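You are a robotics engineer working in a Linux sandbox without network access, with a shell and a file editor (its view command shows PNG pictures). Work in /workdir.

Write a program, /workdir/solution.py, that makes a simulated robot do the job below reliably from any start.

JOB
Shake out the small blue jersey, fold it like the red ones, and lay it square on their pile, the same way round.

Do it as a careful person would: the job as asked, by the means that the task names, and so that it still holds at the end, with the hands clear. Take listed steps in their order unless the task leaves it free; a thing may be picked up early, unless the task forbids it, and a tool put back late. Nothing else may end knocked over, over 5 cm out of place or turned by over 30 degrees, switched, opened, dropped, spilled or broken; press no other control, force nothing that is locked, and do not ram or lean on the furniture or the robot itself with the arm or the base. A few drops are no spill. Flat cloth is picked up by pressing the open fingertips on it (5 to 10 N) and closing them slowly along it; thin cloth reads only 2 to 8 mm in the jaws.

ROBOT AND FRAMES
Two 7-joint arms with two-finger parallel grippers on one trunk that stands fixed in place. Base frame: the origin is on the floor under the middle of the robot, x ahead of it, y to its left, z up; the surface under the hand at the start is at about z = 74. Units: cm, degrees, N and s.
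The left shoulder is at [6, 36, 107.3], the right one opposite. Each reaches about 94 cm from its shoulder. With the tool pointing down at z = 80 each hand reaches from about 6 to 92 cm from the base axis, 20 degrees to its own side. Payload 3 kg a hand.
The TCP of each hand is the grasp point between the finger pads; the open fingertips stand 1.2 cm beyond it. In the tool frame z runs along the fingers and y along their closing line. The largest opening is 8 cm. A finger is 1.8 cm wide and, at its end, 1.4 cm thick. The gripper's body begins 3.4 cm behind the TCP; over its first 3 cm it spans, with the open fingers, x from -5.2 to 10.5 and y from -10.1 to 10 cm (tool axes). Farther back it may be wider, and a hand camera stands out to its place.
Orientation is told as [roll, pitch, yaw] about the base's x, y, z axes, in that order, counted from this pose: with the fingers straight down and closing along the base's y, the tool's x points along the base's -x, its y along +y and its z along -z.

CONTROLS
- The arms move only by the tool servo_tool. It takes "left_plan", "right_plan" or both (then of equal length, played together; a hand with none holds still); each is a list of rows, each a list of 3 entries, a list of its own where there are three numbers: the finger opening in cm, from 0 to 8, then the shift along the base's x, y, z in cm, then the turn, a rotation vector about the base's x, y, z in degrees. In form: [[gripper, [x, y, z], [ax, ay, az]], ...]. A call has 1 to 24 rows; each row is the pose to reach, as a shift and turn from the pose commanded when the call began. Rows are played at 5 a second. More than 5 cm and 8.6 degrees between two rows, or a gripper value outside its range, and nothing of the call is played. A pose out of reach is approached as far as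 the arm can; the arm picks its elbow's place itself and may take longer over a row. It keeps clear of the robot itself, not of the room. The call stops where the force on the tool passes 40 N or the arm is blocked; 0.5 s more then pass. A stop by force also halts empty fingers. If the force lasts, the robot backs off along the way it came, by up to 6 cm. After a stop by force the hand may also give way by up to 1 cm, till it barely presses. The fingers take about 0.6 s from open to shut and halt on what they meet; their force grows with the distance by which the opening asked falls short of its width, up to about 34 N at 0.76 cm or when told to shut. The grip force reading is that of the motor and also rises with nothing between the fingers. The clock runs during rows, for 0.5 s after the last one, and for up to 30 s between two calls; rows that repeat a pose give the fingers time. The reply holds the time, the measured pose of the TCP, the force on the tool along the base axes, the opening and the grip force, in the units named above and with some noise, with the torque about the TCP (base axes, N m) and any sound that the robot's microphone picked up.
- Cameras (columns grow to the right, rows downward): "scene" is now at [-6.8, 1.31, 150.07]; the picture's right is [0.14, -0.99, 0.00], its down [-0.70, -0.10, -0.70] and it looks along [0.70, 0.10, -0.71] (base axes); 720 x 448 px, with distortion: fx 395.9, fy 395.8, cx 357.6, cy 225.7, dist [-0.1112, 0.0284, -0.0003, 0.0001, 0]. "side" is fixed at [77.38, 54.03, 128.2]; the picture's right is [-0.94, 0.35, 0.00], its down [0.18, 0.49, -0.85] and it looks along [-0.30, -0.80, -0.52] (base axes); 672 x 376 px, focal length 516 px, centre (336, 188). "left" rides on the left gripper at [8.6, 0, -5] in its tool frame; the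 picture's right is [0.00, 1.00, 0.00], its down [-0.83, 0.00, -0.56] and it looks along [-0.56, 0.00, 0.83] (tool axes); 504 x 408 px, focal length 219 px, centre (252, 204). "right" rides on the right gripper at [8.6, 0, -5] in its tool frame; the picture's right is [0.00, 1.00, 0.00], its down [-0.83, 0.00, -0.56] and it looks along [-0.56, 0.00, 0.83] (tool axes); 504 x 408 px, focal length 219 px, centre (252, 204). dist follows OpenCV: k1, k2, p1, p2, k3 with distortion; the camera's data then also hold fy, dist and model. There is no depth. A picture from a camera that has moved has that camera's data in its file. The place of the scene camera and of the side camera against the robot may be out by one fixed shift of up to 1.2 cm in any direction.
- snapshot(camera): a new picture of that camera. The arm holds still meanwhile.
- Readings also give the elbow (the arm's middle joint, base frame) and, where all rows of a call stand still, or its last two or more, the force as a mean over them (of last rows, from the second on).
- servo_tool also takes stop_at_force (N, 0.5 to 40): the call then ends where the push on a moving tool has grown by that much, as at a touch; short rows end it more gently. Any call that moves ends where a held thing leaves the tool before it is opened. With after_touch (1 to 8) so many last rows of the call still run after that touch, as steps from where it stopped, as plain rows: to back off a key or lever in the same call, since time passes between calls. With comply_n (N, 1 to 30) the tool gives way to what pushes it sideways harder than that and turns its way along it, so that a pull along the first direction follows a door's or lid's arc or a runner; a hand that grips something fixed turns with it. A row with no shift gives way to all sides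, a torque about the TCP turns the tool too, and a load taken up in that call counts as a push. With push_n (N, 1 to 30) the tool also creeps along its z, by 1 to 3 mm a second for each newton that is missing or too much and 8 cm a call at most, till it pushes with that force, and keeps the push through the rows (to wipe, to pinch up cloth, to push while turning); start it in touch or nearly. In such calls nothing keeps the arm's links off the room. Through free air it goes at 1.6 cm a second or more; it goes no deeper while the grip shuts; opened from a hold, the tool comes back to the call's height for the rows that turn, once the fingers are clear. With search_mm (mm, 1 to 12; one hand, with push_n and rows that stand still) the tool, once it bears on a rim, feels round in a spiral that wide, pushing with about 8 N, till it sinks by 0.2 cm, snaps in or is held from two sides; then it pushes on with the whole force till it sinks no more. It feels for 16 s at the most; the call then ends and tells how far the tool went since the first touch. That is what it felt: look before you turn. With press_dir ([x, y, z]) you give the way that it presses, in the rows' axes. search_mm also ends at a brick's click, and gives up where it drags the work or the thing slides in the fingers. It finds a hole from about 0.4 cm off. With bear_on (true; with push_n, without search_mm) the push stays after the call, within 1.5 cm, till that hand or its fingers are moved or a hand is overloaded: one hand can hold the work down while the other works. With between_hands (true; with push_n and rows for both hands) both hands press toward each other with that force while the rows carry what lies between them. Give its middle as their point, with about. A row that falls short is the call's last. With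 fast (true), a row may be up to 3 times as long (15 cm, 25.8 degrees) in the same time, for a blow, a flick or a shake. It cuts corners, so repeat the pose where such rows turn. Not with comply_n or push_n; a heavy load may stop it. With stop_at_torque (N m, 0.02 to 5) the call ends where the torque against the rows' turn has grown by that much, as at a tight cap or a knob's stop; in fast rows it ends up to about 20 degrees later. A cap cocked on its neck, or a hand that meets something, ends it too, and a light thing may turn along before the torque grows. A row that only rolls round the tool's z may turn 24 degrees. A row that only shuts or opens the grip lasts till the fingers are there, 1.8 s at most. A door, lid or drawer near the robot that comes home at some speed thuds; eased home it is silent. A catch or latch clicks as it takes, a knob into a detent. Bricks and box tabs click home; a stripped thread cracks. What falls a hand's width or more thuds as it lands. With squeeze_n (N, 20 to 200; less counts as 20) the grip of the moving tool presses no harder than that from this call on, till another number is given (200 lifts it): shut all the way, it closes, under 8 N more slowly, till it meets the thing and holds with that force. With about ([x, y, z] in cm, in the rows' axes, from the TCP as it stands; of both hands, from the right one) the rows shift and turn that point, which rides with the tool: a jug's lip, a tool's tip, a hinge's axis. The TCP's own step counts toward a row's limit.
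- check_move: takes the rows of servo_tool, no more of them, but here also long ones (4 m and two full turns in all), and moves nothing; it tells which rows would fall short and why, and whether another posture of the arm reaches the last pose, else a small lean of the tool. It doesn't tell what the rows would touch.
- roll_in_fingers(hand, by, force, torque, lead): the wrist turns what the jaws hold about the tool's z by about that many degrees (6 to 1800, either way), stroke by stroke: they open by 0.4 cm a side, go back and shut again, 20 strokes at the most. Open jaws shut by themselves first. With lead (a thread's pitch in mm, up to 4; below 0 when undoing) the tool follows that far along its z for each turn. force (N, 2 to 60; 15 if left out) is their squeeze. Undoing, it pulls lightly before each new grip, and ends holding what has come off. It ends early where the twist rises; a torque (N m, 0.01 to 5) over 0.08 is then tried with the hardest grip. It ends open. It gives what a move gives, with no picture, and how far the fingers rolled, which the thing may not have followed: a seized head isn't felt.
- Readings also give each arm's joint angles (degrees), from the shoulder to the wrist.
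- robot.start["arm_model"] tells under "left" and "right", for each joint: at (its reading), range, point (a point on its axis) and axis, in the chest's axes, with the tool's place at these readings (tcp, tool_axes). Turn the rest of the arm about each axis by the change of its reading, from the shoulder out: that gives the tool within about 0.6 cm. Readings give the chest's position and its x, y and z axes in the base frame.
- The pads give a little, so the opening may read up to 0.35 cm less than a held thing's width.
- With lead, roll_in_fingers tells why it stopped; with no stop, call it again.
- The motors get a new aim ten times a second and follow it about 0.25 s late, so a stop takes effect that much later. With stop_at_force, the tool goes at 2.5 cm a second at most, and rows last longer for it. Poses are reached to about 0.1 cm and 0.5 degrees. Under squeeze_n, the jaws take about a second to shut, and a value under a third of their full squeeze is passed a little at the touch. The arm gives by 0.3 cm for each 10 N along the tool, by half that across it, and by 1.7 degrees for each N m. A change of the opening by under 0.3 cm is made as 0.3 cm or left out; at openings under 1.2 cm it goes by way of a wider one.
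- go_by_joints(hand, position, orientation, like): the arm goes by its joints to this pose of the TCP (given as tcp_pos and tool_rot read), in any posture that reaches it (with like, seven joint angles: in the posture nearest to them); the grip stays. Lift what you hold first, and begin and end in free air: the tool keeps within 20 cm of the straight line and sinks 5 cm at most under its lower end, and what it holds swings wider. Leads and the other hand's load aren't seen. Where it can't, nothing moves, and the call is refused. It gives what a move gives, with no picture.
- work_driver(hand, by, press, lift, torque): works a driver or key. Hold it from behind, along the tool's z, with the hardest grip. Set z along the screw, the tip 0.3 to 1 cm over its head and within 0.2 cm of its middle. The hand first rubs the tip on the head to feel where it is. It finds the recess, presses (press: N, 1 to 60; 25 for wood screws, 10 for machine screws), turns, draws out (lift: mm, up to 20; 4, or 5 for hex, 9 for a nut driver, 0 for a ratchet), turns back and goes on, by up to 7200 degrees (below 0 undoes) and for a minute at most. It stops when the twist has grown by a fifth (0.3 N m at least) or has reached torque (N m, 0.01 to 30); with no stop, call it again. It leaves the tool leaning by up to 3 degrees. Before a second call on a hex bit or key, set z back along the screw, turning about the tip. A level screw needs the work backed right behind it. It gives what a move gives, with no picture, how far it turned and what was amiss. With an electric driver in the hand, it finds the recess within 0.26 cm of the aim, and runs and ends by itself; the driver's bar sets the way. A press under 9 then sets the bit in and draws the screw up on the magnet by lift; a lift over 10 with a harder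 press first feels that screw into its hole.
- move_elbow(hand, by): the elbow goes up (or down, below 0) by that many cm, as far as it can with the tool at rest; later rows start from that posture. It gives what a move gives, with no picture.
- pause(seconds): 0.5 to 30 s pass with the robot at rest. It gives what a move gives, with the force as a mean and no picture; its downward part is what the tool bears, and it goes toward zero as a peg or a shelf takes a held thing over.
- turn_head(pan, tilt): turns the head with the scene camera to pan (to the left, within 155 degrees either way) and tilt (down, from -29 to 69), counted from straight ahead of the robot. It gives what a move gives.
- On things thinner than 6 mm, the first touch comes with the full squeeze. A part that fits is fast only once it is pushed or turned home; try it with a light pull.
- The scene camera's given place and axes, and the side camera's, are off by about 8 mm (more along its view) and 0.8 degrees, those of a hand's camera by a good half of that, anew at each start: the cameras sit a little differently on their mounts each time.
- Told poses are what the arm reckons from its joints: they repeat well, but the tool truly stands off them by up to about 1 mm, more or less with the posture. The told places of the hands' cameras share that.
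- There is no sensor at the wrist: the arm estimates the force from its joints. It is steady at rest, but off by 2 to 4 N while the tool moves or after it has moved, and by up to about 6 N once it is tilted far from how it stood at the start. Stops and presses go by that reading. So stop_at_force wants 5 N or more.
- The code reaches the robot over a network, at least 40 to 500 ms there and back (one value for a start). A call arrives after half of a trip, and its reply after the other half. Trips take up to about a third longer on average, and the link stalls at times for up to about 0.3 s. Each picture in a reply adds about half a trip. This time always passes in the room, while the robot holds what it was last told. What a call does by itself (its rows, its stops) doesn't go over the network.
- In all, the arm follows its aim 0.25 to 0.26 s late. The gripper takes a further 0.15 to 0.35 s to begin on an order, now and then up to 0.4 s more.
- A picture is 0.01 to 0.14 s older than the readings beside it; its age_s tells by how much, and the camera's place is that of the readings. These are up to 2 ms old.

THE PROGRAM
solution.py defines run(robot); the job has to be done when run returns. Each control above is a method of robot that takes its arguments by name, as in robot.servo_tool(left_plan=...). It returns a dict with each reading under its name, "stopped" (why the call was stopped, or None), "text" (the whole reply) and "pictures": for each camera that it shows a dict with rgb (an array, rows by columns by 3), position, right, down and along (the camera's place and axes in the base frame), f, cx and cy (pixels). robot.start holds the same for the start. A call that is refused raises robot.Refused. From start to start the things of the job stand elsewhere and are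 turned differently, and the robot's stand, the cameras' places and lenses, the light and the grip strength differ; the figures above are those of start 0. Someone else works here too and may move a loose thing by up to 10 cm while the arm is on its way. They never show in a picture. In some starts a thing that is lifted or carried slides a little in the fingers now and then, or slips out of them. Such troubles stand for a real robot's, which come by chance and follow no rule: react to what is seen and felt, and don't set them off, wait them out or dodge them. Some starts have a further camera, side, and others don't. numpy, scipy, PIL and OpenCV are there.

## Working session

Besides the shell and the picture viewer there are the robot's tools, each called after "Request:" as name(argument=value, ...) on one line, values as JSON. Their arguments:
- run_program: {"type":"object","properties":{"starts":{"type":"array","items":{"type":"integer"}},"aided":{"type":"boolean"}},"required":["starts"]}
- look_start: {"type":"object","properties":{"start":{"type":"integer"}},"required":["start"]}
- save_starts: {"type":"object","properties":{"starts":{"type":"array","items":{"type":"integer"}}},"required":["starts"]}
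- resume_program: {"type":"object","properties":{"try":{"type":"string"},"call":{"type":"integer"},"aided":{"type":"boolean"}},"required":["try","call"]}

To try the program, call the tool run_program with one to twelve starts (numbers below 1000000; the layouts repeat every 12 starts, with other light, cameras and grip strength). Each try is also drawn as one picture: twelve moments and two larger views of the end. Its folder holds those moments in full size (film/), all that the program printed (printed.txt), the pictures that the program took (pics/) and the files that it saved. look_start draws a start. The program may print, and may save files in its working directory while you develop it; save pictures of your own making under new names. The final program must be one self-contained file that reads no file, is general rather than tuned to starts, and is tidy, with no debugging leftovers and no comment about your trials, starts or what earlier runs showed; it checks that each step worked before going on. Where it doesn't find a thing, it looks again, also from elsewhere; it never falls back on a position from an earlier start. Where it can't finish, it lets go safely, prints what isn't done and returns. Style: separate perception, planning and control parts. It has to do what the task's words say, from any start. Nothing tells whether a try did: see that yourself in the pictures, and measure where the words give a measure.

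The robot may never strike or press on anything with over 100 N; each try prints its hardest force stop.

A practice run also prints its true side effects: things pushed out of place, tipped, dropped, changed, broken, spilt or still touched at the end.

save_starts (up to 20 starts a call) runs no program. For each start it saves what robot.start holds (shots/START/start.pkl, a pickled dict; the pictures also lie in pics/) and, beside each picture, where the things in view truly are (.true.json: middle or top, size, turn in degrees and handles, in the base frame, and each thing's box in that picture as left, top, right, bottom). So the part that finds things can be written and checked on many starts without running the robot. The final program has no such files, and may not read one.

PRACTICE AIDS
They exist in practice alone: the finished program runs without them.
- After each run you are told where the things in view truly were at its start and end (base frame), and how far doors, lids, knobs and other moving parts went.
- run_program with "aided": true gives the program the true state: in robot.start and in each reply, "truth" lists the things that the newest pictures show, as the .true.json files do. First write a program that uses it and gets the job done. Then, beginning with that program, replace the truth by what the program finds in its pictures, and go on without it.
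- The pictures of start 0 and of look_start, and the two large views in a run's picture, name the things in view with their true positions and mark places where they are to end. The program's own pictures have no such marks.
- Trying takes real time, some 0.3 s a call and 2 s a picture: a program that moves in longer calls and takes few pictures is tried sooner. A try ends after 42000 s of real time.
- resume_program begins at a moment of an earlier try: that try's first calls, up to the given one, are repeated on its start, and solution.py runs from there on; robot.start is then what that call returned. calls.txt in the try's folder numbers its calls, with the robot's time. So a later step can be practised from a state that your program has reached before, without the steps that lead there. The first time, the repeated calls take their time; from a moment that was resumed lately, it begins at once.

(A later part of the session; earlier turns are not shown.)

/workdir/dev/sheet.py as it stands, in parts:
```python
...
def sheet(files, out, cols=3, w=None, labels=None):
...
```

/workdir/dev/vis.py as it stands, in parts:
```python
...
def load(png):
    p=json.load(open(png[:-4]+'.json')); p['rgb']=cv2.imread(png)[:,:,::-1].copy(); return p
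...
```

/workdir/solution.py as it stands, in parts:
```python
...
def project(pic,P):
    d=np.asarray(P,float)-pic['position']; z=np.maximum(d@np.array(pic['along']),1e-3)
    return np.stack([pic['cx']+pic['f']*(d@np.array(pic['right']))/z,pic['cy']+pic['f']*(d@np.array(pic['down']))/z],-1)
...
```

View /workdir/view/a.png

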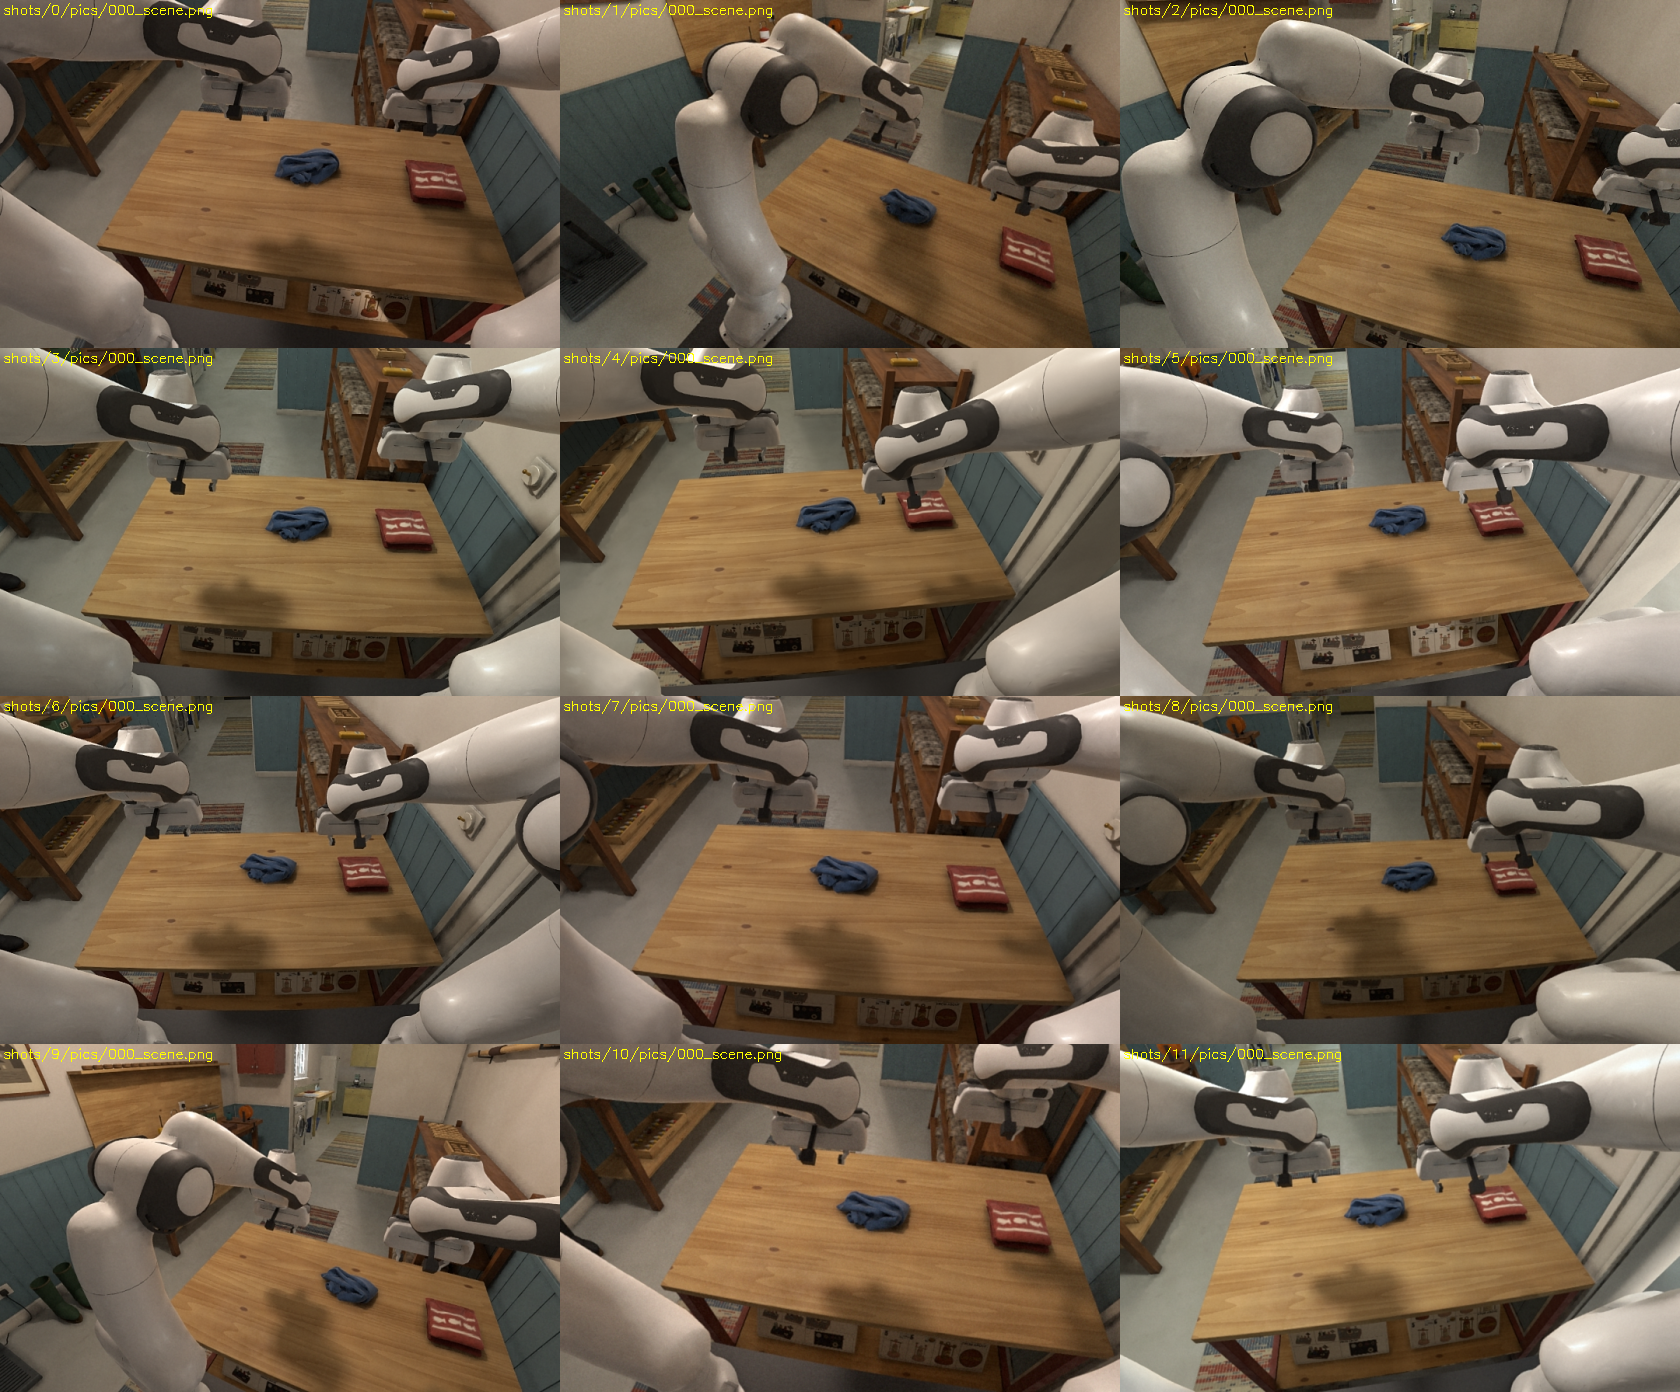

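```bash
mkdir -p /workdir/src /workdir/keep; cd /workdir; cat > src/10_head.py <<'E'
"""Shake out the blue jersey, fold it and lay it square on the pile of red ones.

Units are cm, degrees and N, in the robot's base frame.  Places on the jersey are told as
(u, v): u runs from the collar to the hem, v to the left of its middle line.
"""
from dataclasses import dataclass

import cv2
import numpy as np
from scipy import ndimage
from scipy.spatial.transform import Rotation

TABLE_Z = 74.0
HANDS = ("left", "right")
SIDE = {"left": 1, "right": -1}
OTHER = {"left": "right", "right": "left"}


class Setback(Exception):
    """A step did not work out."""


def unit(vector):
    return np.asarray(vector, float) / max(np.linalg.norm(vector), 1e-9)


def heading(vector):
    return float(np.degrees(np.arctan2(vector[1], vector[0])))


def direction(angle):
    return np.array([np.cos(np.radians(angle)), np.sin(np.radians(angle))])


def wrap(angle, period=360.0, around=0.0):
    """The angle, shifted by whole periods to lie nearest to `around`."""
    return (angle - around + period / 2) % period - period / 2 + around

E
cat > src/20_perception.py <<'E'

# ============================================================================ perception

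def project(picture, points):
    """Pixel places of points in the base frame, and whether they lie before the camera."""
    offset = np.asarray(points, float) - picture["position"]
    depth = offset @ np.asarray(picture["along"])
    x = offset @ np.asarray(picture["right"]) / np.maximum(depth, 1e-3)
    y = offset @ np.asarray(picture["down"]) / np.maximum(depth, 1e-3)
    k1, k2, p1, p2, k3 = picture.get("dist", np.zeros(5))
    r2 = np.minimum(x * x + y * y, 2.5)
    radial = 1 + r2 * (k1 + r2 * (k2 + r2 * k3))
    column = x * radial + 2 * p1 * x * y + p2 * (r2 + 2 * x * x)
    row = y * radial + p1 * (r2 + 2 * y * y) + 2 * p2 * x * y
    return (picture["cx"] + picture["f"] * column,
            picture["cy"] + picture.get("fy", picture["f"]) * row, depth > 1)


def is_blue(rgb):
    r, g, b = np.moveaxis(rgb, -1, 0)
    total = r + g + b + 20
    return ((b - r) / total > 0.04) & ((b - g) / total > 0.025)


def is_red(rgb):
    r, g, b = np.moveaxis(rgb, -1, 0)
    return (r > 25) & (g < 0.58 * r) & (g - b < 0.3 * (r - b))


def is_wood(rgb):
    r, g, b = np.moveaxis(rgb, -1, 0)
    return (r > 35) & (b < 0.66 * r) & (g > 0.58 * r) & (g - b > 0.3 * (r - b))


class TopView:
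    """A picture redrawn as seen from straight above, on the level plane at height z."""

    CELL = 0.2

    def __init__(self, picture, z, centre, reach=(40, 50)):
        xs = centre[0] + np.arange(-reach[0], reach[0], self.CELL)
        ys = centre[1] + np.arange(-reach[1], reach[1], self.CELL)
        self.xy = np.stack(np.meshgrid(xs, ys, indexing="ij"), axis=-1)
        column, row, ahead = project(picture, np.dstack([self.xy, np.full(self.xy.shape[:2], z)]))
        height, width = picture["rgb"].shape[:2]
        self.seen = ahead & (column >= 0) & (column < width - 1) & (row >= 0) & (row < height - 1)
        self.rgb = cv2.remap(np.asarray(picture["rgb"], np.float32), column.astype(np.float32),
                             row.astype(np.float32), cv2.INTER_LINEAR)
        self.rgb = cv2.GaussianBlur(self.rgb, (0, 0), 0.8) * self.seen[..., None]

    def disk(self, radius):
        size = 2 * int(round(radius / self.CELL)) + 1
        return cv2.getStructuringElement(cv2.MORPH_ELLIPSE, (size, size))

    def opened(self, mask, radius):
        return cv2.morphologyEx(mask.astype(np.uint8), cv2.MORPH_OPEN, self.disk(radius)) > 0

    def closed(self, mask, radius):
        return cv2.morphologyEx(mask.astype(np.uint8), cv2.MORPH_CLOSE, self.disk(radius)) > 0

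    def area(self, mask):
        return mask.sum() * self.CELL ** 2

    def patches(self, mask, least_area):
        """The connected parts of a mask, largest first."""
        labels, _ = ndimage.label(mask)
        areas = np.bincount(labels.ravel())[1:] * self.CELL ** 2
        return [labels == i + 1 for i in np.argsort(-areas) if areas[i] >= least_area]

    def garment(self, colour, least_area=30.0):
        """The largest patch of that colour on the table, with its pale print; or None."""
        plain = self.opened(colour(self.rgb), 0.2)
        wood = is_wood(self.rgb)
        whole = plain | (self.closed(plain, 2.5) & ~wood)
        for patch in self.patches(self.opened(whole, 0.4), least_area):
            rim = (cv2.dilate(patch.astype(np.uint8), self.disk(3.0)) > 0) & ~patch & self.seen
            if wood[rim].mean() > 0.35 or is_red(self.rgb)[rim].mean() > 0.1:
                return ndimage.binary_fill_holes(patch)
        return None


@dataclass
class Box:
    """An outline as a rectangle that lies within 45 degrees of the base's axes."""

    centre: np.ndarray
    size: np.ndarray
    yaw: float

    @classmethod
    def around(cls, points):
        angle = wrap(cv2.minAreaRect(points.astype(np.float32))[2], 90.0)
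        axes = np.array([direction(angle), direction(angle + 90)])
        low, high = np.percentile(points @ axes.T, [0.5, 99.5], axis=0)
        return cls((low + high) / 2 @ axes, (high - low) * 1.01 + TopView.CELL, angle)

    @property
    def axes(self):
        return np.array([direction(self.yaw), direction(self.yaw + 90)])

    def at(self, along, across):
        """The point that lies so far from the middle along the box's axes."""
        return self.centre + np.array([along, across]) @ self.axes

E
cat > src/40_control.py <<'E'

# ============================================================================ control

def to(xy=None, z=None, yaw=None, lean=(0.0, 0.0), grip=None):
    """A waypoint; what is left out stays as it was.  `lean` tips the fingers toward (x, y)."""
    x, y = (None, None) if xy is None else xy
    return np.array([x, y, z, yaw, lean[0], lean[1], grip], float)


def tool_rotation(yaw, lean):
    """The tool's turn from the pose with the fingers straight down."""
    return (Rotation.from_rotvec([lean[1], -lean[0], 0], degrees=True)
            * Rotation.from_euler("z", yaw, degrees=True))


class Arms:
    """Moves both hands through waypoints (x, y, z, yaw, lean x, lean y, opening)."""

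    FINGER = 1.2                               # fingertips beyond the TCP
    CAMERA = np.array([-8.6, 0.0, 5.0])        # hand camera from the TCP, at yaw 0
    WRIST_BACK, WRIST_ASIDE, ARM_LENGTH = 20.7, 8.8, 70.6
    MIDDLE_YAW = {"left": -50.0, "right": 50.0}

    def __init__(self, robot):
        self.robot = robot
        self.reading = robot.start
        self.grip = {hand: min(8.0, robot.start[hand + "_gripper_width"]) for hand in HANDS}
        self.shoulder = {hand: np.add(robot.start["chest position"],
                                      robot.start["arm_model"][hand]["point"][0]) for hand in HANDS}

    def place(self, hand):
        return np.array(self.reading[hand + "_tcp_pos"], float)

    def rotation(self, hand):
        return Rotation.from_euler("xyz", self.reading[hand + "_tool_rot"], degrees=True)

    def pose(self, hand):
        fingers = self.rotation(hand).apply([0, 0, -1])
        lean = unit(fingers[:2]) * np.degrees(np.arccos(np.clip(-fingers[2], -1, 1)))
        ahead = (tool_rotation(0, lean).inv() * self.rotation(hand)).apply([1, 0, 0])
        yaw = wrap(heading(ahead), around=self.MIDDLE_YAW[hand])
        return np.array([*self.place(hand), yaw, *lean, self.grip[hand]])

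    def reaches(self, hand, place, lean=(0.0, 0.0)):
        fingers = tool_rotation(0, lean).apply([0, 0, -1])
        arm = np.asarray(place) - self.WRIST_BACK * fingers - self.shoulder[hand]
        along = arm @ fingers
        aside = np.linalg.norm(arm - along * fingers) - self.WRIST_ASIDE
        return np.hypot(along, aside) <= self.ARM_LENGTH

    def lean_to_reach(self, hand, place, lean=(0.0, 0.0), way=None):
        """`lean`, with as little more along `way` (else outward) as the arm needs to get there."""
        way = unit((place - self.shoulder[hand])[:2]) if way is None else way
        most = min(45.0, 23.0 + 4.0 * max(0.0, place[2] - TABLE_Z - 2.0))
        for more in np.arange(0.0, most):
            if self.reaches(hand, place, lean + more * way):
                return lean + more * way
        raise Setback(f"the {hand} hand cannot reach {np.round(place)}")

    def move(self, paths, step=4.5, turn=8.0, hold=0, **options):
        """Takes each hand of `paths` through its waypoints, the hands in step."""
        now = {hand: self.pose(hand) for hand in paths}
        rows = []
        for index in range(max(map(len, paths.values()))):
            goal, count = {}, 1
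            for hand, path in paths.items():
                wish = path[min(index, len(path) - 1)]
                goal[hand] = np.where(np.isnan(wish), now[hand], wish)
                goal[hand][4:6] = self.lean_to_reach(hand, goal[hand][:3], goal[hand][4:6])
                change = goal[hand] - now[hand]
                count = max(count, int(np.ceil(np.linalg.norm(change[:3]) / step)),
                            int(np.ceil(np.linalg.norm(change[3:6]) / turn)))
            for share in np.arange(1, count + 1) / count:
                rows.append({hand: np.append((now[hand] + share * (goal[hand] - now[hand]))[:6],
                                             goal[hand][6]) for hand in paths})
            now = goal
        return self.play(rows + rows[-1:] * hold, **options)

    def travel(self, paths):
        """A brisk move through free air."""
        self.move(paths, step=9.0, turn=20.0, hold=1, fast=True)

    def play(self, rows, **options):
        """Plays rows of poses; tells whether a touch that was asked for ended them."""
        for first in range(0, len(rows), 24):
            chunk = rows[first:first + 24]
            plans = {hand + "_plan": [self.row(hand, row[hand]) for row in chunk] for hand in chunk[0]}
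            self.reading = self.robot.servo_tool(**plans, **options)
            for hand, pose in chunk[-1].items():
                self.grip[hand] = pose[6]
            if self.reading["stopped"]:
                if "stop_at_force" in options:
                    return True
                raise Setback(self.reading["stopped"])
            for hand, pose in chunk[-1].items():
                if np.linalg.norm(pose[:3] - self.place(hand)) > 2.0:
                    raise Setback(f"the {hand} hand fell short of {np.round(pose[:3])}")
        return False

    def row(self, hand, pose):
        turn = tool_rotation(pose[3], pose[4:6]) * self.rotation(hand).inv()
        return [float(pose[6]), (pose[:3] - self.place(hand)).tolist(),
                turn.as_rotvec(degrees=True).tolist()]

    def set_grip(self, hands, opening):
        self.play([{hand: np.append(self.pose(hand)[:6], opening) for hand in hands}])

    def touch_down(self, hand):
        """Lowers the hand until its fingertips bear on something; gives that thing's height."""
        lean = self.pose(hand)[4:6]
        if not self.move({hand: [to(z=TABLE_Z + 0.4, lean=lean)]}, step=0.5, stop_at_force=5):
            raise Setback(f"the {hand} hand felt nothing under it")
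        return self.place(hand)[2] - self.FINGER

    def snapshot(self, camera):
        return self.robot.snapshot(camera=camera)["pictures"][camera]

    def over(self, hand, xy, z):
        """The waypoint that brings the hand's camera to that place, looking about straight down."""
        yaw, lean = -180.0 * SIDE[hand], (20.0, 0.0)
        place = np.array([*xy, z]) - tool_rotation(yaw, lean).apply(self.CAMERA)
        return to(place[:2], place[2], yaw, lean, grip=8.0)

E
cat > dev/h.py <<'E'

# ---- development harness
import builtins, time, pickle
LOG=open('log.txt','a',buffering=1)
T0=time.time()
def print(*a): builtins.print(*a,file=LOG)
np.set_printoptions(precision=1,suppress=True,linewidth=200)
STARTS={0: 51.24, 1: 64.18, 2: 62.05, 3: 51.58, 4: 59.93, 5: 64.02, 6: 53.8, 7: 57.42, 8: 61.03, 9: 61.41, 10: 50.05, 11: 59.89}
class Spy:
    def __init__(s,r): s.r=r; s.start=r.start; s.Refused=r.Refused; s.n=0; s.truth=r.start.get('truth'); s.t=0
    def __getattr__(s,name):
        f=getattr(s.r,name)
        def call(**k):
            s.n+=1; l=f(**k)
            if 'truth' in l and l.get('pictures'): s.truth=l['truth']
            if 'time' in l: s.t=l['time']
            if name=='servo_tool':
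                hs=[h for h in HANDS if h+'_plan' in k]
                print(f"  #{s.n} t={s.t:.1f} r={time.time()-T0:.0f} n={len(k[hs[0]+'_plan'])}",*[f"{h[0].upper()} {np.array(l[h+'_tcp_pos'])} {np.round(l[h+'_tool_rot'])} F{np.array(l[h+'_contact_force'])} w{l[h+'_gripper_width']} g{l[h+'_gripper_force']}" for h in hs],(l['stopped'] or '')[:150])
            elif name=='snapshot':
                print(f"  #{s.n} snap {k['camera']}")
                for th in l.get('truth') or []:
                    if 'jersey' in th['name']: print('      ',th['name'][-11:],{a:b for a,b in th.items() if a not in ('name','box','size')})
            else: print(f"  #{s.n} {name} {k}")
            return l
        return call
E
cat > dev/e7.py <<'E'
def run(robot):
    k=min(STARTS,key=lambda i:abs(STARTS[i]-robot.start['left_tcp_pos'][0])); robot=Spy(robot); a=Arms(robot)
    try: go(robot,a,k)
    except Exception:
        import traceback; print(traceback.format_exc())
def go(robot,a,k):
    a.travel({'left':[to((55,40),112,-90)],'right':[to((55,-28),112,90)]})
    a.reading=robot.turn_head(pan=0,tilt=45)
    v=TopView(a.snapshot('scene'),76,(65,0),(40,70)); heap=v.xy[v.garment(is_blue)].mean(0); pc=v.xy[v.garment(is_red)].mean(0); print('coarse',heap,pc)
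    a.travel({'right':[a.over('right',(52,heap[1]),119)]}); a.snapshot('right')
    a.travel({'right':[a.over('right',heap,100)]}); a.snapshot('right')
    def pile(c,z=78.5):
        a.travel({'right':[to(z=max(95,a.place('right')[2])),a.over('right',c,110)]}); v=TopView(a.snapshot('right'),z,c,(25,25)); b=Box.around(v.xy[v.garment(is_red)]); print('pile',b); return b
    p=pile(pc)
    a.travel({'right':[to(p.centre,86,90)]}); print('top',a.touch_down('right'))
    home=p.centre.copy()
    def push(p,d,tip,z,step):
        n=p.axes[1]*np.sign(d@p.axes[1]); t=p.axes[0]; yaw=wrap(heading(-n),around=50)
        off=np.clip(-9.2*(d@t)/(d@n),-3.5,3.5)
        lean=n*tip; back=0.9*np.cos(np.radians(tip))+1.2*np.sin(np.radians(tip))
        c=p.centre-n*(p.size[1]/2+back)+t*off; zz=z+1.2*np.cos(np.radians(tip))+0.9*np.sin(np.radians(tip))
        s=c-1.5*n
        a.travel({'right':[to(s,92,yaw,lean,8)]})
        a.move({'right':[to(s,zz+2,lean=lean)]}); a.move({'right':[to(s,zz,lean=lean),to(c,lean=lean)]},step=1.5)
        a.move({'right':[to(c+d,lean=lean)]},step=step); a.snapshot('right'); a.snapshot('scene')
        a.move({'right':[to(c+d-3*n,zz+1,lean=lean),to(z=92,lean=lean)]})
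    ang=[25,35,45][k%3]; step=[2,3.5][k//6]
    goal=np.array([max(home[0]-24,42),0.]); goal[1]=home[1]+(home[0]-goal[0])/np.tan(np.radians(ang))
    if goal[1]>heap[1]-24: goal=home+(goal-home)*(heap[1]-24-home[1])/(goal[1]-home[1]) if goal[0]>heap[0]-22 or True else goal
    if np.linalg.norm(goal-home)<15: goal=home+unit(goal-home)*15
    print('variant',ang,step,'goal',goal)
    if k==7:
        a.move({'right':[to(z=a.place('right')[2]-0.15)]}); a.move({'right':[to(goal)]},step=2)
    else:
        a.move({'right':[to(z=88)]}); push(p,goal-home,[0,8][k%2],[75.7,75.2][k%2],step)
    p=pile(goal); print('error',p.centre-goal)
    push(p,home-p.centre,38,74.7,step)
    p=pile(home); print('error',p.centre-home)
E
cat > dev/mk2.sh <<'E'
#!/bin/bash
# builds solution.py from src/ plus the harness and an experiment
cd /workdir; cat src/[0-9]*.py dev/h.py "$@" > solution.py; python3 -m py_compile solution.py
E
chmod +x dev/mk2.sh; dev/mk2.sh dev/e7.py
python3 - <<'E'
import sys; sys.path.insert(0,'/workdir'); import os; os.chdir('/tmp')
import solution as S, pickle, numpy as np, cv2, builtins
ims=[]
for i in range(12):
    s=pickle.load(open(f'/workdir/shots/{i}/start.pkl','rb'))
    v=S.TopView(s['pictures']['scene'],76,(65,0),(40,70))
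    b=v.garment(S.is_blue); r=v.garment(S.is_red)
    builtins.print(i,None if b is None else v.xy[b].mean(0),None if r is None else S.Box.around(v.xy[r]))
    im=v.rgb.copy(); im[S.is_wood(v.rgb)]*=[.6,1.2,.6]; im[S.is_blue(v.rgb)]=[0,0,255]; im[S.is_red(v.rgb)]=[255,0,0]
    ims.append(np.clip(im[::-1,::-1,::-1],0,255).astype(np.uint8))
sys.path.insert(0,'/workdir/dev'); from sheet import sheet; sheet(ims,'/workdir/view/a.png',3,500)
E
```

```text
0 [72.1  1.4] Box(centre=array([ 69.8, -42. ]), size=array([20.7, 18.5]), yaw=-2.2025833129882812)
1 [61.4 10.3] Box(centre=array([ 59.6, -35.2]), size=array([19.8, 18. ]), yaw=-2.5448150634765625)
2 [63.4 -6.9] Box(centre=array([ 65.6, -53.1]), size=array([20.3, 19.1]), yaw=-1.909149169921875)
3 [67.5 -3.3] Box(centre=array([ 66.3, -41.2]), size=array([20. , 17.9]), yaw=-1.0809249877929688)
4 [75.  -4.4] Box(centre=array([ 74.9, -42.3]), size=array([20.7, 18.5]), yaw=-1.4320831298828125)
5 [ 78.4 -12.8] Box(centre=array([ 74.5, -52. ]), size=array([20.8, 18.9]), yaw=-0.8550872802734375)
6 [73.1  2.4] Box(centre=array([ 68.9, -36.7]), size=array([20.7, 18.2]), yaw=-1.54815673828125)
7 [70.6  5.9] Box(centre=array([ 68.4, -39.8]), size=array([20.4, 18.4]), yaw=0.0)
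8 [70.3 -7.8] Box(centre=array([ 68. , -50.9]), size=array([20. , 18.6]), yaw=0.0)
9 [66.4  4.7] Box(centre=array([ 61.6, -34. ]), size=array([19.8, 17.9]), yaw=-1.7098159790039062)
10 [67.1  2.3] Box(centre=array([ 68.2, -44.1]), size=array([20.6, 18.7]), yaw=-1.145751953125)
11 [76.6 -6.3] Box(centre=array([ 72.8, -53.1]), size=array([20.5, 18.8]), yaw=-0.9392013549804688)
```

View /workdir/view/a.png

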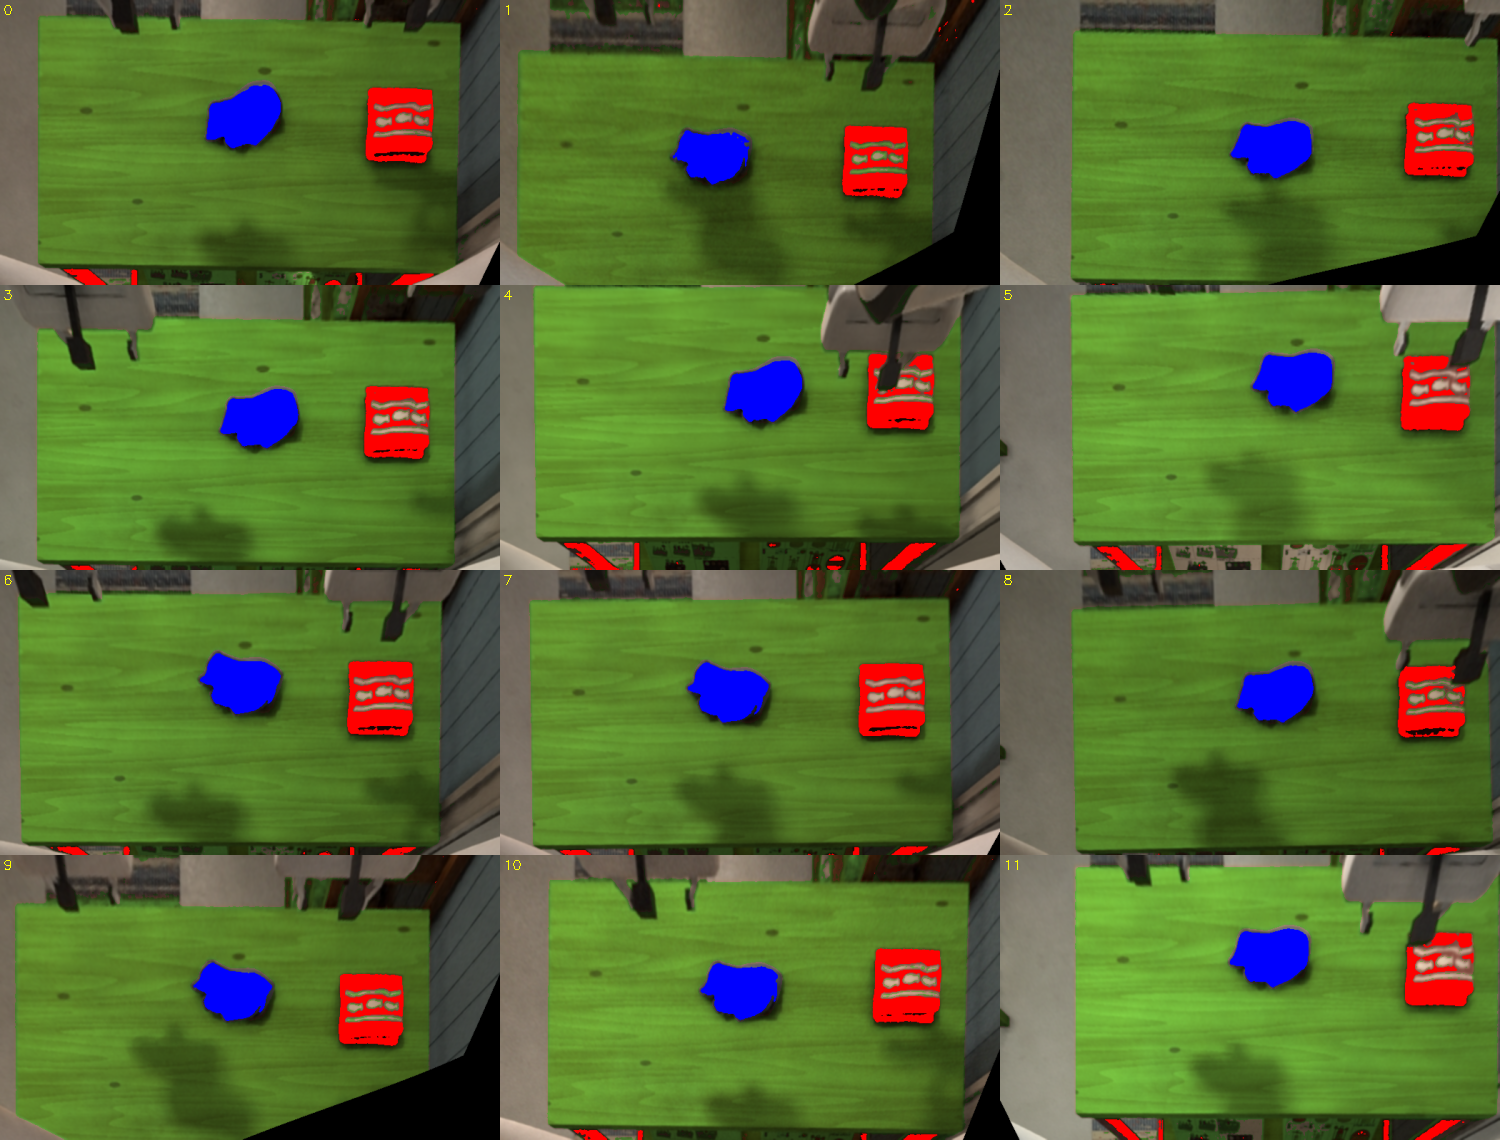

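```bash
cd /workdir; python3 - <<'E'
import re
s=open('src/20_perception.py').read()
s=s.replace('''class TopView:
    """A picture redrawn as seen from straight above, on the level plane at height z."""

    CELL = 0.2
''','''class TopView:
    """A picture redrawn as seen from straight above, on the level plane at height z."""

    CELL = 0.2
    WOOD = np.array([140.0, 103.0, 62.0])      # colours are balanced so that the table has this one
''')
s=s.replace('''* self.seen[..., None]
''','''* self.seen[..., None]
        wood = is_wood(self.rgb)
        if self.area(wood) > 100:
            self.rgb *= self.WOOD / np.median(self.rgb[wood], axis=0)
''')
open('src/20_perception.py','w').write(s)
E
dev/mk2.sh dev/e7.py
```

```text
(no output)
```

Request:
run_program(starts=[0,1,2,3,4,5,6,7,8,9,10,11], aided=true)

```text
start 0: the program ran to its end; ended at 53 s after 30 calls; force stops 0; side effects: none; picture: runs/009_start0/film.png
truly, at the start (base frame, cm): small blue jersey middle [69.5, 1.0, 76.2], its own corners (two of the hem, then the upper outer ends) [[63.6, -0.8, 74.2], [62.0, 4.6, 74.2], [71.2, 4.2, 75.4], [76.9, 1.1, 75.7]], the middle of its top edge [68.2, 13.1, 74.2], 20% lying open; folded red jersey middle [67.5, -40.6, 77.8], turned -89.0 degrees; folded red jersey middle [67.0, -41.0, 75.3], turned -91.0 degrees
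truly, at the end (base frame, cm): small blue jersey middle [69.5, 1.0, 76.1], its own corners (two of the hem, then the upper outer ends) [[63.6, -0.8, 74.2], [62.0, 4.6, 74.2], [71.2, 4.2, 75.4], [76.9, 1.1, 75.7]], the middle of its top edge [68.2, 13.1, 74.2], 20% lying open; hall light switch middle [55.0, -59.6, 110.9], turned to 50.0 degrees (shut 0.0, open 50.0); folded red jersey middle [65.7, -41.1, 77.8], turned -88.0 degrees; folded red jersey middle [64.9, -41.3, 75.3], turned -89.0 degrees
truly, parts that move: hall light switch turns from 0 (shut) to 50 (open) degrees: 50 at the start, 50 to 50 on the way, 50 at the end

start 1: the program ran to its end; ended at 45 s after 30 calls; force stops 0; side effects: js pile was pushed out of place; picture: runs/009_start1/film.png
truly, at the start (base frame, cm): small blue jersey middle [63.2, 9.1, 76.2], its own corners (two of the hem, then the upper outer ends) [[57.1, 10.0, 74.2], [58.0, 15.6, 74.2], [66.1, 11.2, 75.4], [69.9, 5.9, 75.7]], the middle of its top edge [67.2, 20.6, 74.2], 20% lying open; folded red jersey middle [62.5, -35.6, 77.8], turned -89.0 degrees; folded red jersey middle [62.0, -36.0, 75.3], turned -91.0 degrees
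truly, at the end (base frame, cm): small blue jersey middle [63.2, 9.1, 76.1], its own corners (two of the hem, then the upper outer ends) [[57.1, 10.0, 74.2], [58.0, 15.6, 74.2], [66.1, 11.2, 75.4], [69.9, 5.9, 75.7]], the middle of its top edge [67.2, 20.6, 74.2], 20% lying open; folded red jersey middle [56.7, -36.7, 77.8], turned -85.0 degrees; folded red jersey middle [55.9, -36.7, 75.3], turned -87.0 degrees
truly, parts that move: hall light switch turns from 0 (shut) to 50 (open) degrees: 50 at the start, 50 to 50 on the way, 50 at the end

start 2: the program ran to its end; ended at 53 s after 30 calls; force stops 0; side effects: js pile was pushed out of place; picture: runs/009_start2/film.png
truly, at the start (base frame, cm): small blue jersey middle [64.5, -6.6, 76.2], its own corners (two of the hem, then the upper outer ends) [[58.3, -6.2, 74.2], [58.6, -0.7, 74.2], [67.2, -4.2, 75.4], [71.5, -9.1, 75.7]], the middle of its top edge [67.4, 5.2, 74.2], 20% lying open; folded red jersey middle [67.5, -50.6, 77.8], turned -89.0 degrees; folded red jersey middle [67.0, -51.0, 75.3], turned -91.0 degrees
truly, at the end (base frame, cm): small blue jersey middle [64.9, -8.9, 76.0], its own corners (two of the hem, then the upper outer ends) [[58.9, -11.0, 74.2], [56.9, -3.3, 74.1], [66.6, -5.8, 75.4], [72.4, -8.7, 75.8]], the middle of its top edge [63.6, 2.9, 74.2], 21% lying open; hall light switch middle [55.0, -69.6, 110.9], turned to 50.0 degrees (shut 0.0, open 50.0); folded red jersey middle [53.1, -36.0, 77.8], turned -149.0 degrees; folded red jersey middle [52.1, -34.5, 75.3], turned -143.0 degrees
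truly, parts that move: hall light switch turns from 0 (shut) to 50 (open) degrees: 50 at the start, 50 to 50 on the way, 50 at the end

start 3: the program ran to its end; ended at 42 s after 25 calls; force stops 1, the hardest at 40 N; side effects: none; picture: runs/009_start3/film.png
truly, at the start (base frame, cm): small blue jersey middle [68.1, -4.0, 76.2], its own corners (two of the hem, then the upper outer ends) [[62.0, -4.6, 74.2], [61.6, 1.0, 74.2], [70.5, -1.3, 75.4], [75.4, -5.5, 75.7]], the middle of its top edge [69.4, 8.1, 74.2], 20% lying open; hall light switch middle [55.0, -59.6, 110.9], turned to 50.0 degrees (shut 0.0, open 50.0); folded red jersey middle [67.5, -40.6, 77.8], turned -89.0 degrees; folded red jersey middle [67.0, -41.0, 75.3], turned -91.0 degrees
truly, at the end (base frame, cm): small blue jersey middle [68.1, -4.1, 76.1], its own corners (two of the hem, then the upper outer ends) [[62.0, -4.6, 74.2], [61.6, 1.0, 74.2], [70.5, -1.3, 75.4], [75.4, -5.6, 75.8]], the middle of its top edge [69.4, 8.0, 74.2], 20% lying open; folded red jersey middle [66.6, -36.7, 77.8], turned -86.0 degrees; folded red jersey middle [65.8, -36.7, 75.3], turned -87.0 degrees
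truly, parts that move: hall light switch turns from 0 (shut) to 50 (open) degrees: 50 at the start, 50 to 50 on the way, 50 at the end

start 4: the program ran to its end; ended at 46 s after 30 calls; force stops 0; side effects: none; picture: runs/009_start4/film.png
truly, at the start (base frame, cm): small blue jersey middle [72.6, -5.1, 76.2], its own corners (two of the hem, then the upper outer ends) [[66.5, -6.1, 74.2], [65.6, -0.6, 74.2], [74.7, -2.1, 75.4], [80.0, -5.9, 75.7]], the middle of its top edge [72.9, 7.1, 74.2], 20% lying open; folded red jersey middle [72.5, -40.6, 77.8], turned -89.0 degrees; folded red jersey middle [72.0, -41.0, 75.3], turned -91.0 degrees
truly, at the end (base frame, cm): small blue jersey middle [72.6, -5.1, 76.1], its own corners (two of the hem, then the upper outer ends) [[66.5, -6.1, 74.2], [65.6, -0.6, 74.2], [74.7, -2.1, 75.4], [80.0, -5.9, 75.7]], the middle of its top edge [72.9, 7.1, 74.2], 20% lying open; hall light switch middle [60.0, -59.6, 110.9], turned to 50.0 degrees (shut 0.0, open 50.0); folded red jersey middle [70.4, -41.4, 77.8], turned -87.0 degrees; folded red jersey middle [69.6, -41.5, 75.3], turned -88.0 degrees
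truly, parts that move: hall light switch turns from 0 (shut) to 50 (open) degrees: 50 at the start, 50 to 50 on the way, 50 at the end

start 5: the program ran to its end; ended at 47 s after 30 calls; force stops 0; side effects: js pile was pushed out of place; picture: runs/009_start5/film.png
truly, at the start (base frame, cm): small blue jersey middle [76.5, -13.6, 76.2], its own corners (two of the hem, then the upper outer ends) [[70.3, -13.0, 74.2], [70.9, -7.4, 74.2], [79.3, -11.3, 75.4], [83.3, -16.4, 75.7]], the middle of its top edge [79.9, -2.0, 74.2], 20% lying open
truly, at the end (base frame, cm): small blue jersey middle [76.5, -13.6, 76.1], its own corners (two of the hem, then the upper outer ends) [[70.3, -13.0, 74.2], [70.9, -7.4, 74.2], [79.3, -11.3, 75.4], [83.3, -16.5, 75.7]], the middle of its top edge [79.9, -2.0, 74.2], 20% lying open; folded red jersey middle [66.7, -51.0, 77.8], turned -91.0 degrees; folded red jersey middle [66.2, -51.3, 75.3], turned -94.0 degrees
truly, parts that move: hall light switch turns from 0 (shut) to 50 (open) degrees: 50 at the start, 50 to 50 on the way, 50 at the end

start 6: the program ran to its end; ended at 39 s after 30 calls; force stops 0; side effects: none; picture: runs/009_start6/film.png
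truly, at the start (base frame, cm): small blue jersey middle [71.1, 1.9, 76.2], its own corners (two of the hem, then the upper outer ends) [[65.3, 3.9, 74.2], [67.2, 9.2, 74.2], [74.4, 3.5, 75.4], [77.1, -2.5, 75.7]], the middle of its top edge [77.2, 12.4, 74.2], 20% lying open; folded red jersey middle [67.5, -35.6, 77.8], turned -89.0 degrees; folded red jersey middle [67.0, -36.0, 75.3], turned -91.0 degrees; hall light switch middle [55.0, -54.6, 110.9], turned to 50.0 degrees (shut 0.0, open 50.0)
truly, at the end (base frame, cm): small blue jersey middle [71.1, 1.8, 76.1], its own corners (two of the hem, then the upper outer ends) [[65.3, 3.9, 74.2], [67.2, 9.2, 74.2], [74.4, 3.4, 75.4], [77.1, -2.6, 75.8]], the middle of its top edge [77.1, 12.1, 74.2], 20% lying open; hall light switch middle [55.0, -54.6, 110.9], turned to 50.0 degrees (shut 0.0, open 50.0); folded red jersey middle [66.8, -36.5, 77.8], turned -84.0 degrees; folded red jersey middle [66.0, -36.5, 75.3], turned -86.0 degrees
truly, parts that move: hall light switch turns from 0 (shut) to 50 (open) degrees: 50 at the start, 50 to 50 on the way, 50 at the end

start 7: the program ran to its end; ended at 34 s after 24 calls; force stops 0; side effects: js pile was pushed out of place; picture: runs/009_start7/film.png
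truly, at the start (base frame, cm): small blue jersey middle [69.5, 3.6, 76.2], its own corners (two of the hem, then the upper outer ends) [[63.7, 5.8, 74.2], [65.7, 11.1, 74.2], [72.8, 5.1, 75.4], [75.4, -0.9, 75.7]], the middle of its top edge [75.9, 14.0, 74.2], 20% lying open; hall light switch middle [55.0, -59.6, 110.9], turned to 50.0 degrees (shut 0.0, open 50.0); folded red jersey middle [67.5, -40.6, 77.8], turned -89.0 degrees; folded red jersey middle [67.0, -41.0, 75.3], turned -91.0 degrees
truly, at the end (base frame, cm): small blue jersey middle [69.5, 3.6, 76.2], its own corners (two of the hem, then the upper outer ends) [[63.7, 5.8, 74.2], [65.7, 11.1, 74.2], [72.8, 5.1, 75.4], [75.4, -0.9, 75.7]], the middle of its top edge [75.9, 14.0, 74.2], 20% lying open; hall light switch middle [55.0, -59.6, 110.9], turned to 50.0 degrees (shut 0.0, open 50.0); folded red jersey middle [59.3, -37.0, 77.8], turned -106.0 degrees; folded red jersey middle [63.1, -37.7, 75.3], turned -95.0 degrees
truly, parts that move: hall light switch turns from 0 (shut) to 50 (open) degrees: 50 at the start, 50 to 50 on the way, 50 at the end

start 8: the program ran to its end; ended at 40 s after 30 calls; force stops 0; side effects: js pile was pushed out of place; picture: runs/009_start8/film.png
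truly, at the start (base frame, cm): small blue jersey middle [70.9, -9.1, 76.2], its own corners (two of the hem, then the upper outer ends) [[64.7, -9.5, 74.2], [64.4, -3.9, 74.2], [73.3, -6.4, 75.4], [78.1, -10.8, 75.7]], the middle of its top edge [72.4, 2.9, 74.2], 20% lying open; folded red jersey middle [67.5, -50.6, 77.8], turned -89.0 degrees
truly, at the end (base frame, cm): small blue jersey middle [70.9, -9.1, 76.2], its own corners (two of the hem, then the upper outer ends) [[64.7, -9.5, 74.2], [64.4, -3.9, 74.2], [73.3, -6.4, 75.4], [78.1, -10.8, 75.7]], the middle of its top edge [72.4, 2.9, 74.2], 20% lying open; hall light switch middle [55.0, -69.6, 110.9], turned to 50.0 degrees (shut 0.0, open 50.0); folded red jersey middle [54.5, -46.9, 77.8], turned -135.0 degrees; folded red jersey middle [53.7, -46.9, 75.3], turned -135.0 degrees
truly, parts that move: hall light switch turns from 0 (shut) to 50 (open) degrees: 50 at the start, 50 to 50 on the way, 50 at the end

start 9: the program ran to its end; ended at 40 s after 30 calls; force stops 0; side effects: none; picture: runs/009_start9/film.png
truly, at the start (base frame, cm): small blue jersey middle [66.6, 2.5, 76.2], its own corners (two of the hem, then the upper outer ends) [[60.9, 4.8, 74.2], [63.0, 9.9, 74.2], [70.0, 3.9, 75.4], [72.5, -2.2, 75.7]], the middle of its top edge [73.2, 12.7, 74.2], 20% lying open; folded red jersey middle [62.5, -35.6, 77.8], turned -89.0 degrees; folded red jersey middle [62.0, -36.0, 75.3], turned -91.0 degrees
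truly, at the end (base frame, cm): small blue jersey middle [66.6, 2.5, 76.1], its own corners (two of the hem, then the upper outer ends) [[60.9, 4.8, 74.2], [63.0, 9.9, 74.2], [70.0, 3.9, 75.4], [72.4, -2.2, 75.8]], the middle of its top edge [73.2, 12.6, 74.2], 20% lying open; folded red jersey middle [61.7, -36.0, 77.8], turned -85.0 degrees; folded red jersey middle [60.9, -36.1, 75.3], turned -87.0 degrees
truly, parts that move: hall light switch turns from 0 (shut) to 50 (open) degrees: 50 at the start, 50 to 50 on the way, 50 at the end

start 10: the program ran to its end; ended at 44 s after 25 calls; force stops 1, the hardest at 40 N; side effects: js pile was pushed out of place; picture: runs/009_start10/film.png
truly, at the start (base frame, cm): small blue jersey middle [65.7, 4.0, 76.2], its own corners (two of the hem, then the upper outer ends) [[59.7, 5.2, 74.2], [60.9, 10.7, 74.2], [68.8, 5.9, 75.4], [72.3, 0.4, 75.7]], the middle of its top edge [70.5, 15.2, 74.2], 19% lying open; folded red jersey middle [67.5, -40.6, 77.8], turned -89.0 degrees; folded red jersey middle [67.0, -41.0, 75.3], turned -91.0 degrees
truly, at the end (base frame, cm): small blue jersey middle [65.7, 3.9, 76.2], its own corners (two of the hem, then the upper outer ends) [[59.7, 5.2, 74.2], [60.9, 10.7, 74.2], [68.8, 5.9, 75.4], [72.3, 0.4, 75.7]], the middle of its top edge [70.5, 15.2, 74.2], 19% lying open; folded red jersey middle [62.8, -35.0, 77.8], turned -84.0 degrees; folded red jersey middle [61.9, -34.8, 75.3], turned -86.0 degrees
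truly, parts that move: hall light switch turns from 0 (shut) to 50 (open) degrees: 50 at the start, 50 to 50 on the way, 50 at the end

start 11: the program ran to its end; ended at 52 s after 30 calls; force stops 0; side effects: js pile was pushed out of place; picture: runs/009_start11/film.png
truly, at the start (base frame, cm): small blue jersey middle [76.1, -5.9, 76.2], its own corners (two of the hem, then the upper outer ends) [[69.9, -5.4, 74.2], [70.5, 0.2, 74.2], [78.9, -3.6, 75.4], [83.0, -8.7, 75.7]], the middle of its top edge [79.5, 5.7, 74.2], 19% lying open
truly, at the end (base frame, cm): small blue jersey middle [76.1, -5.9, 76.2], its own corners (two of the hem, then the upper outer ends) [[69.9, -5.4, 74.2], [70.5, 0.2, 74.2], [78.9, -3.6, 75.4], [83.0, -8.7, 75.7]], the middle of its top edge [79.5, 5.7, 74.2], 19% lying open; hall light switch middle [60.0, -69.6, 110.9], turned to 50.0 degrees (shut 0.0, open 50.0); folded red jersey middle [61.6, -44.5, 77.8], turned -142.0 degrees; folded red jersey middle [61.4, -44.6, 75.3], turned -145.0 degrees
truly, parts that move: hall light switch turns from 0 (shut) to 50 (open) degrees: 50 at the start, 50 to 50 on the way, 50 at the end
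```

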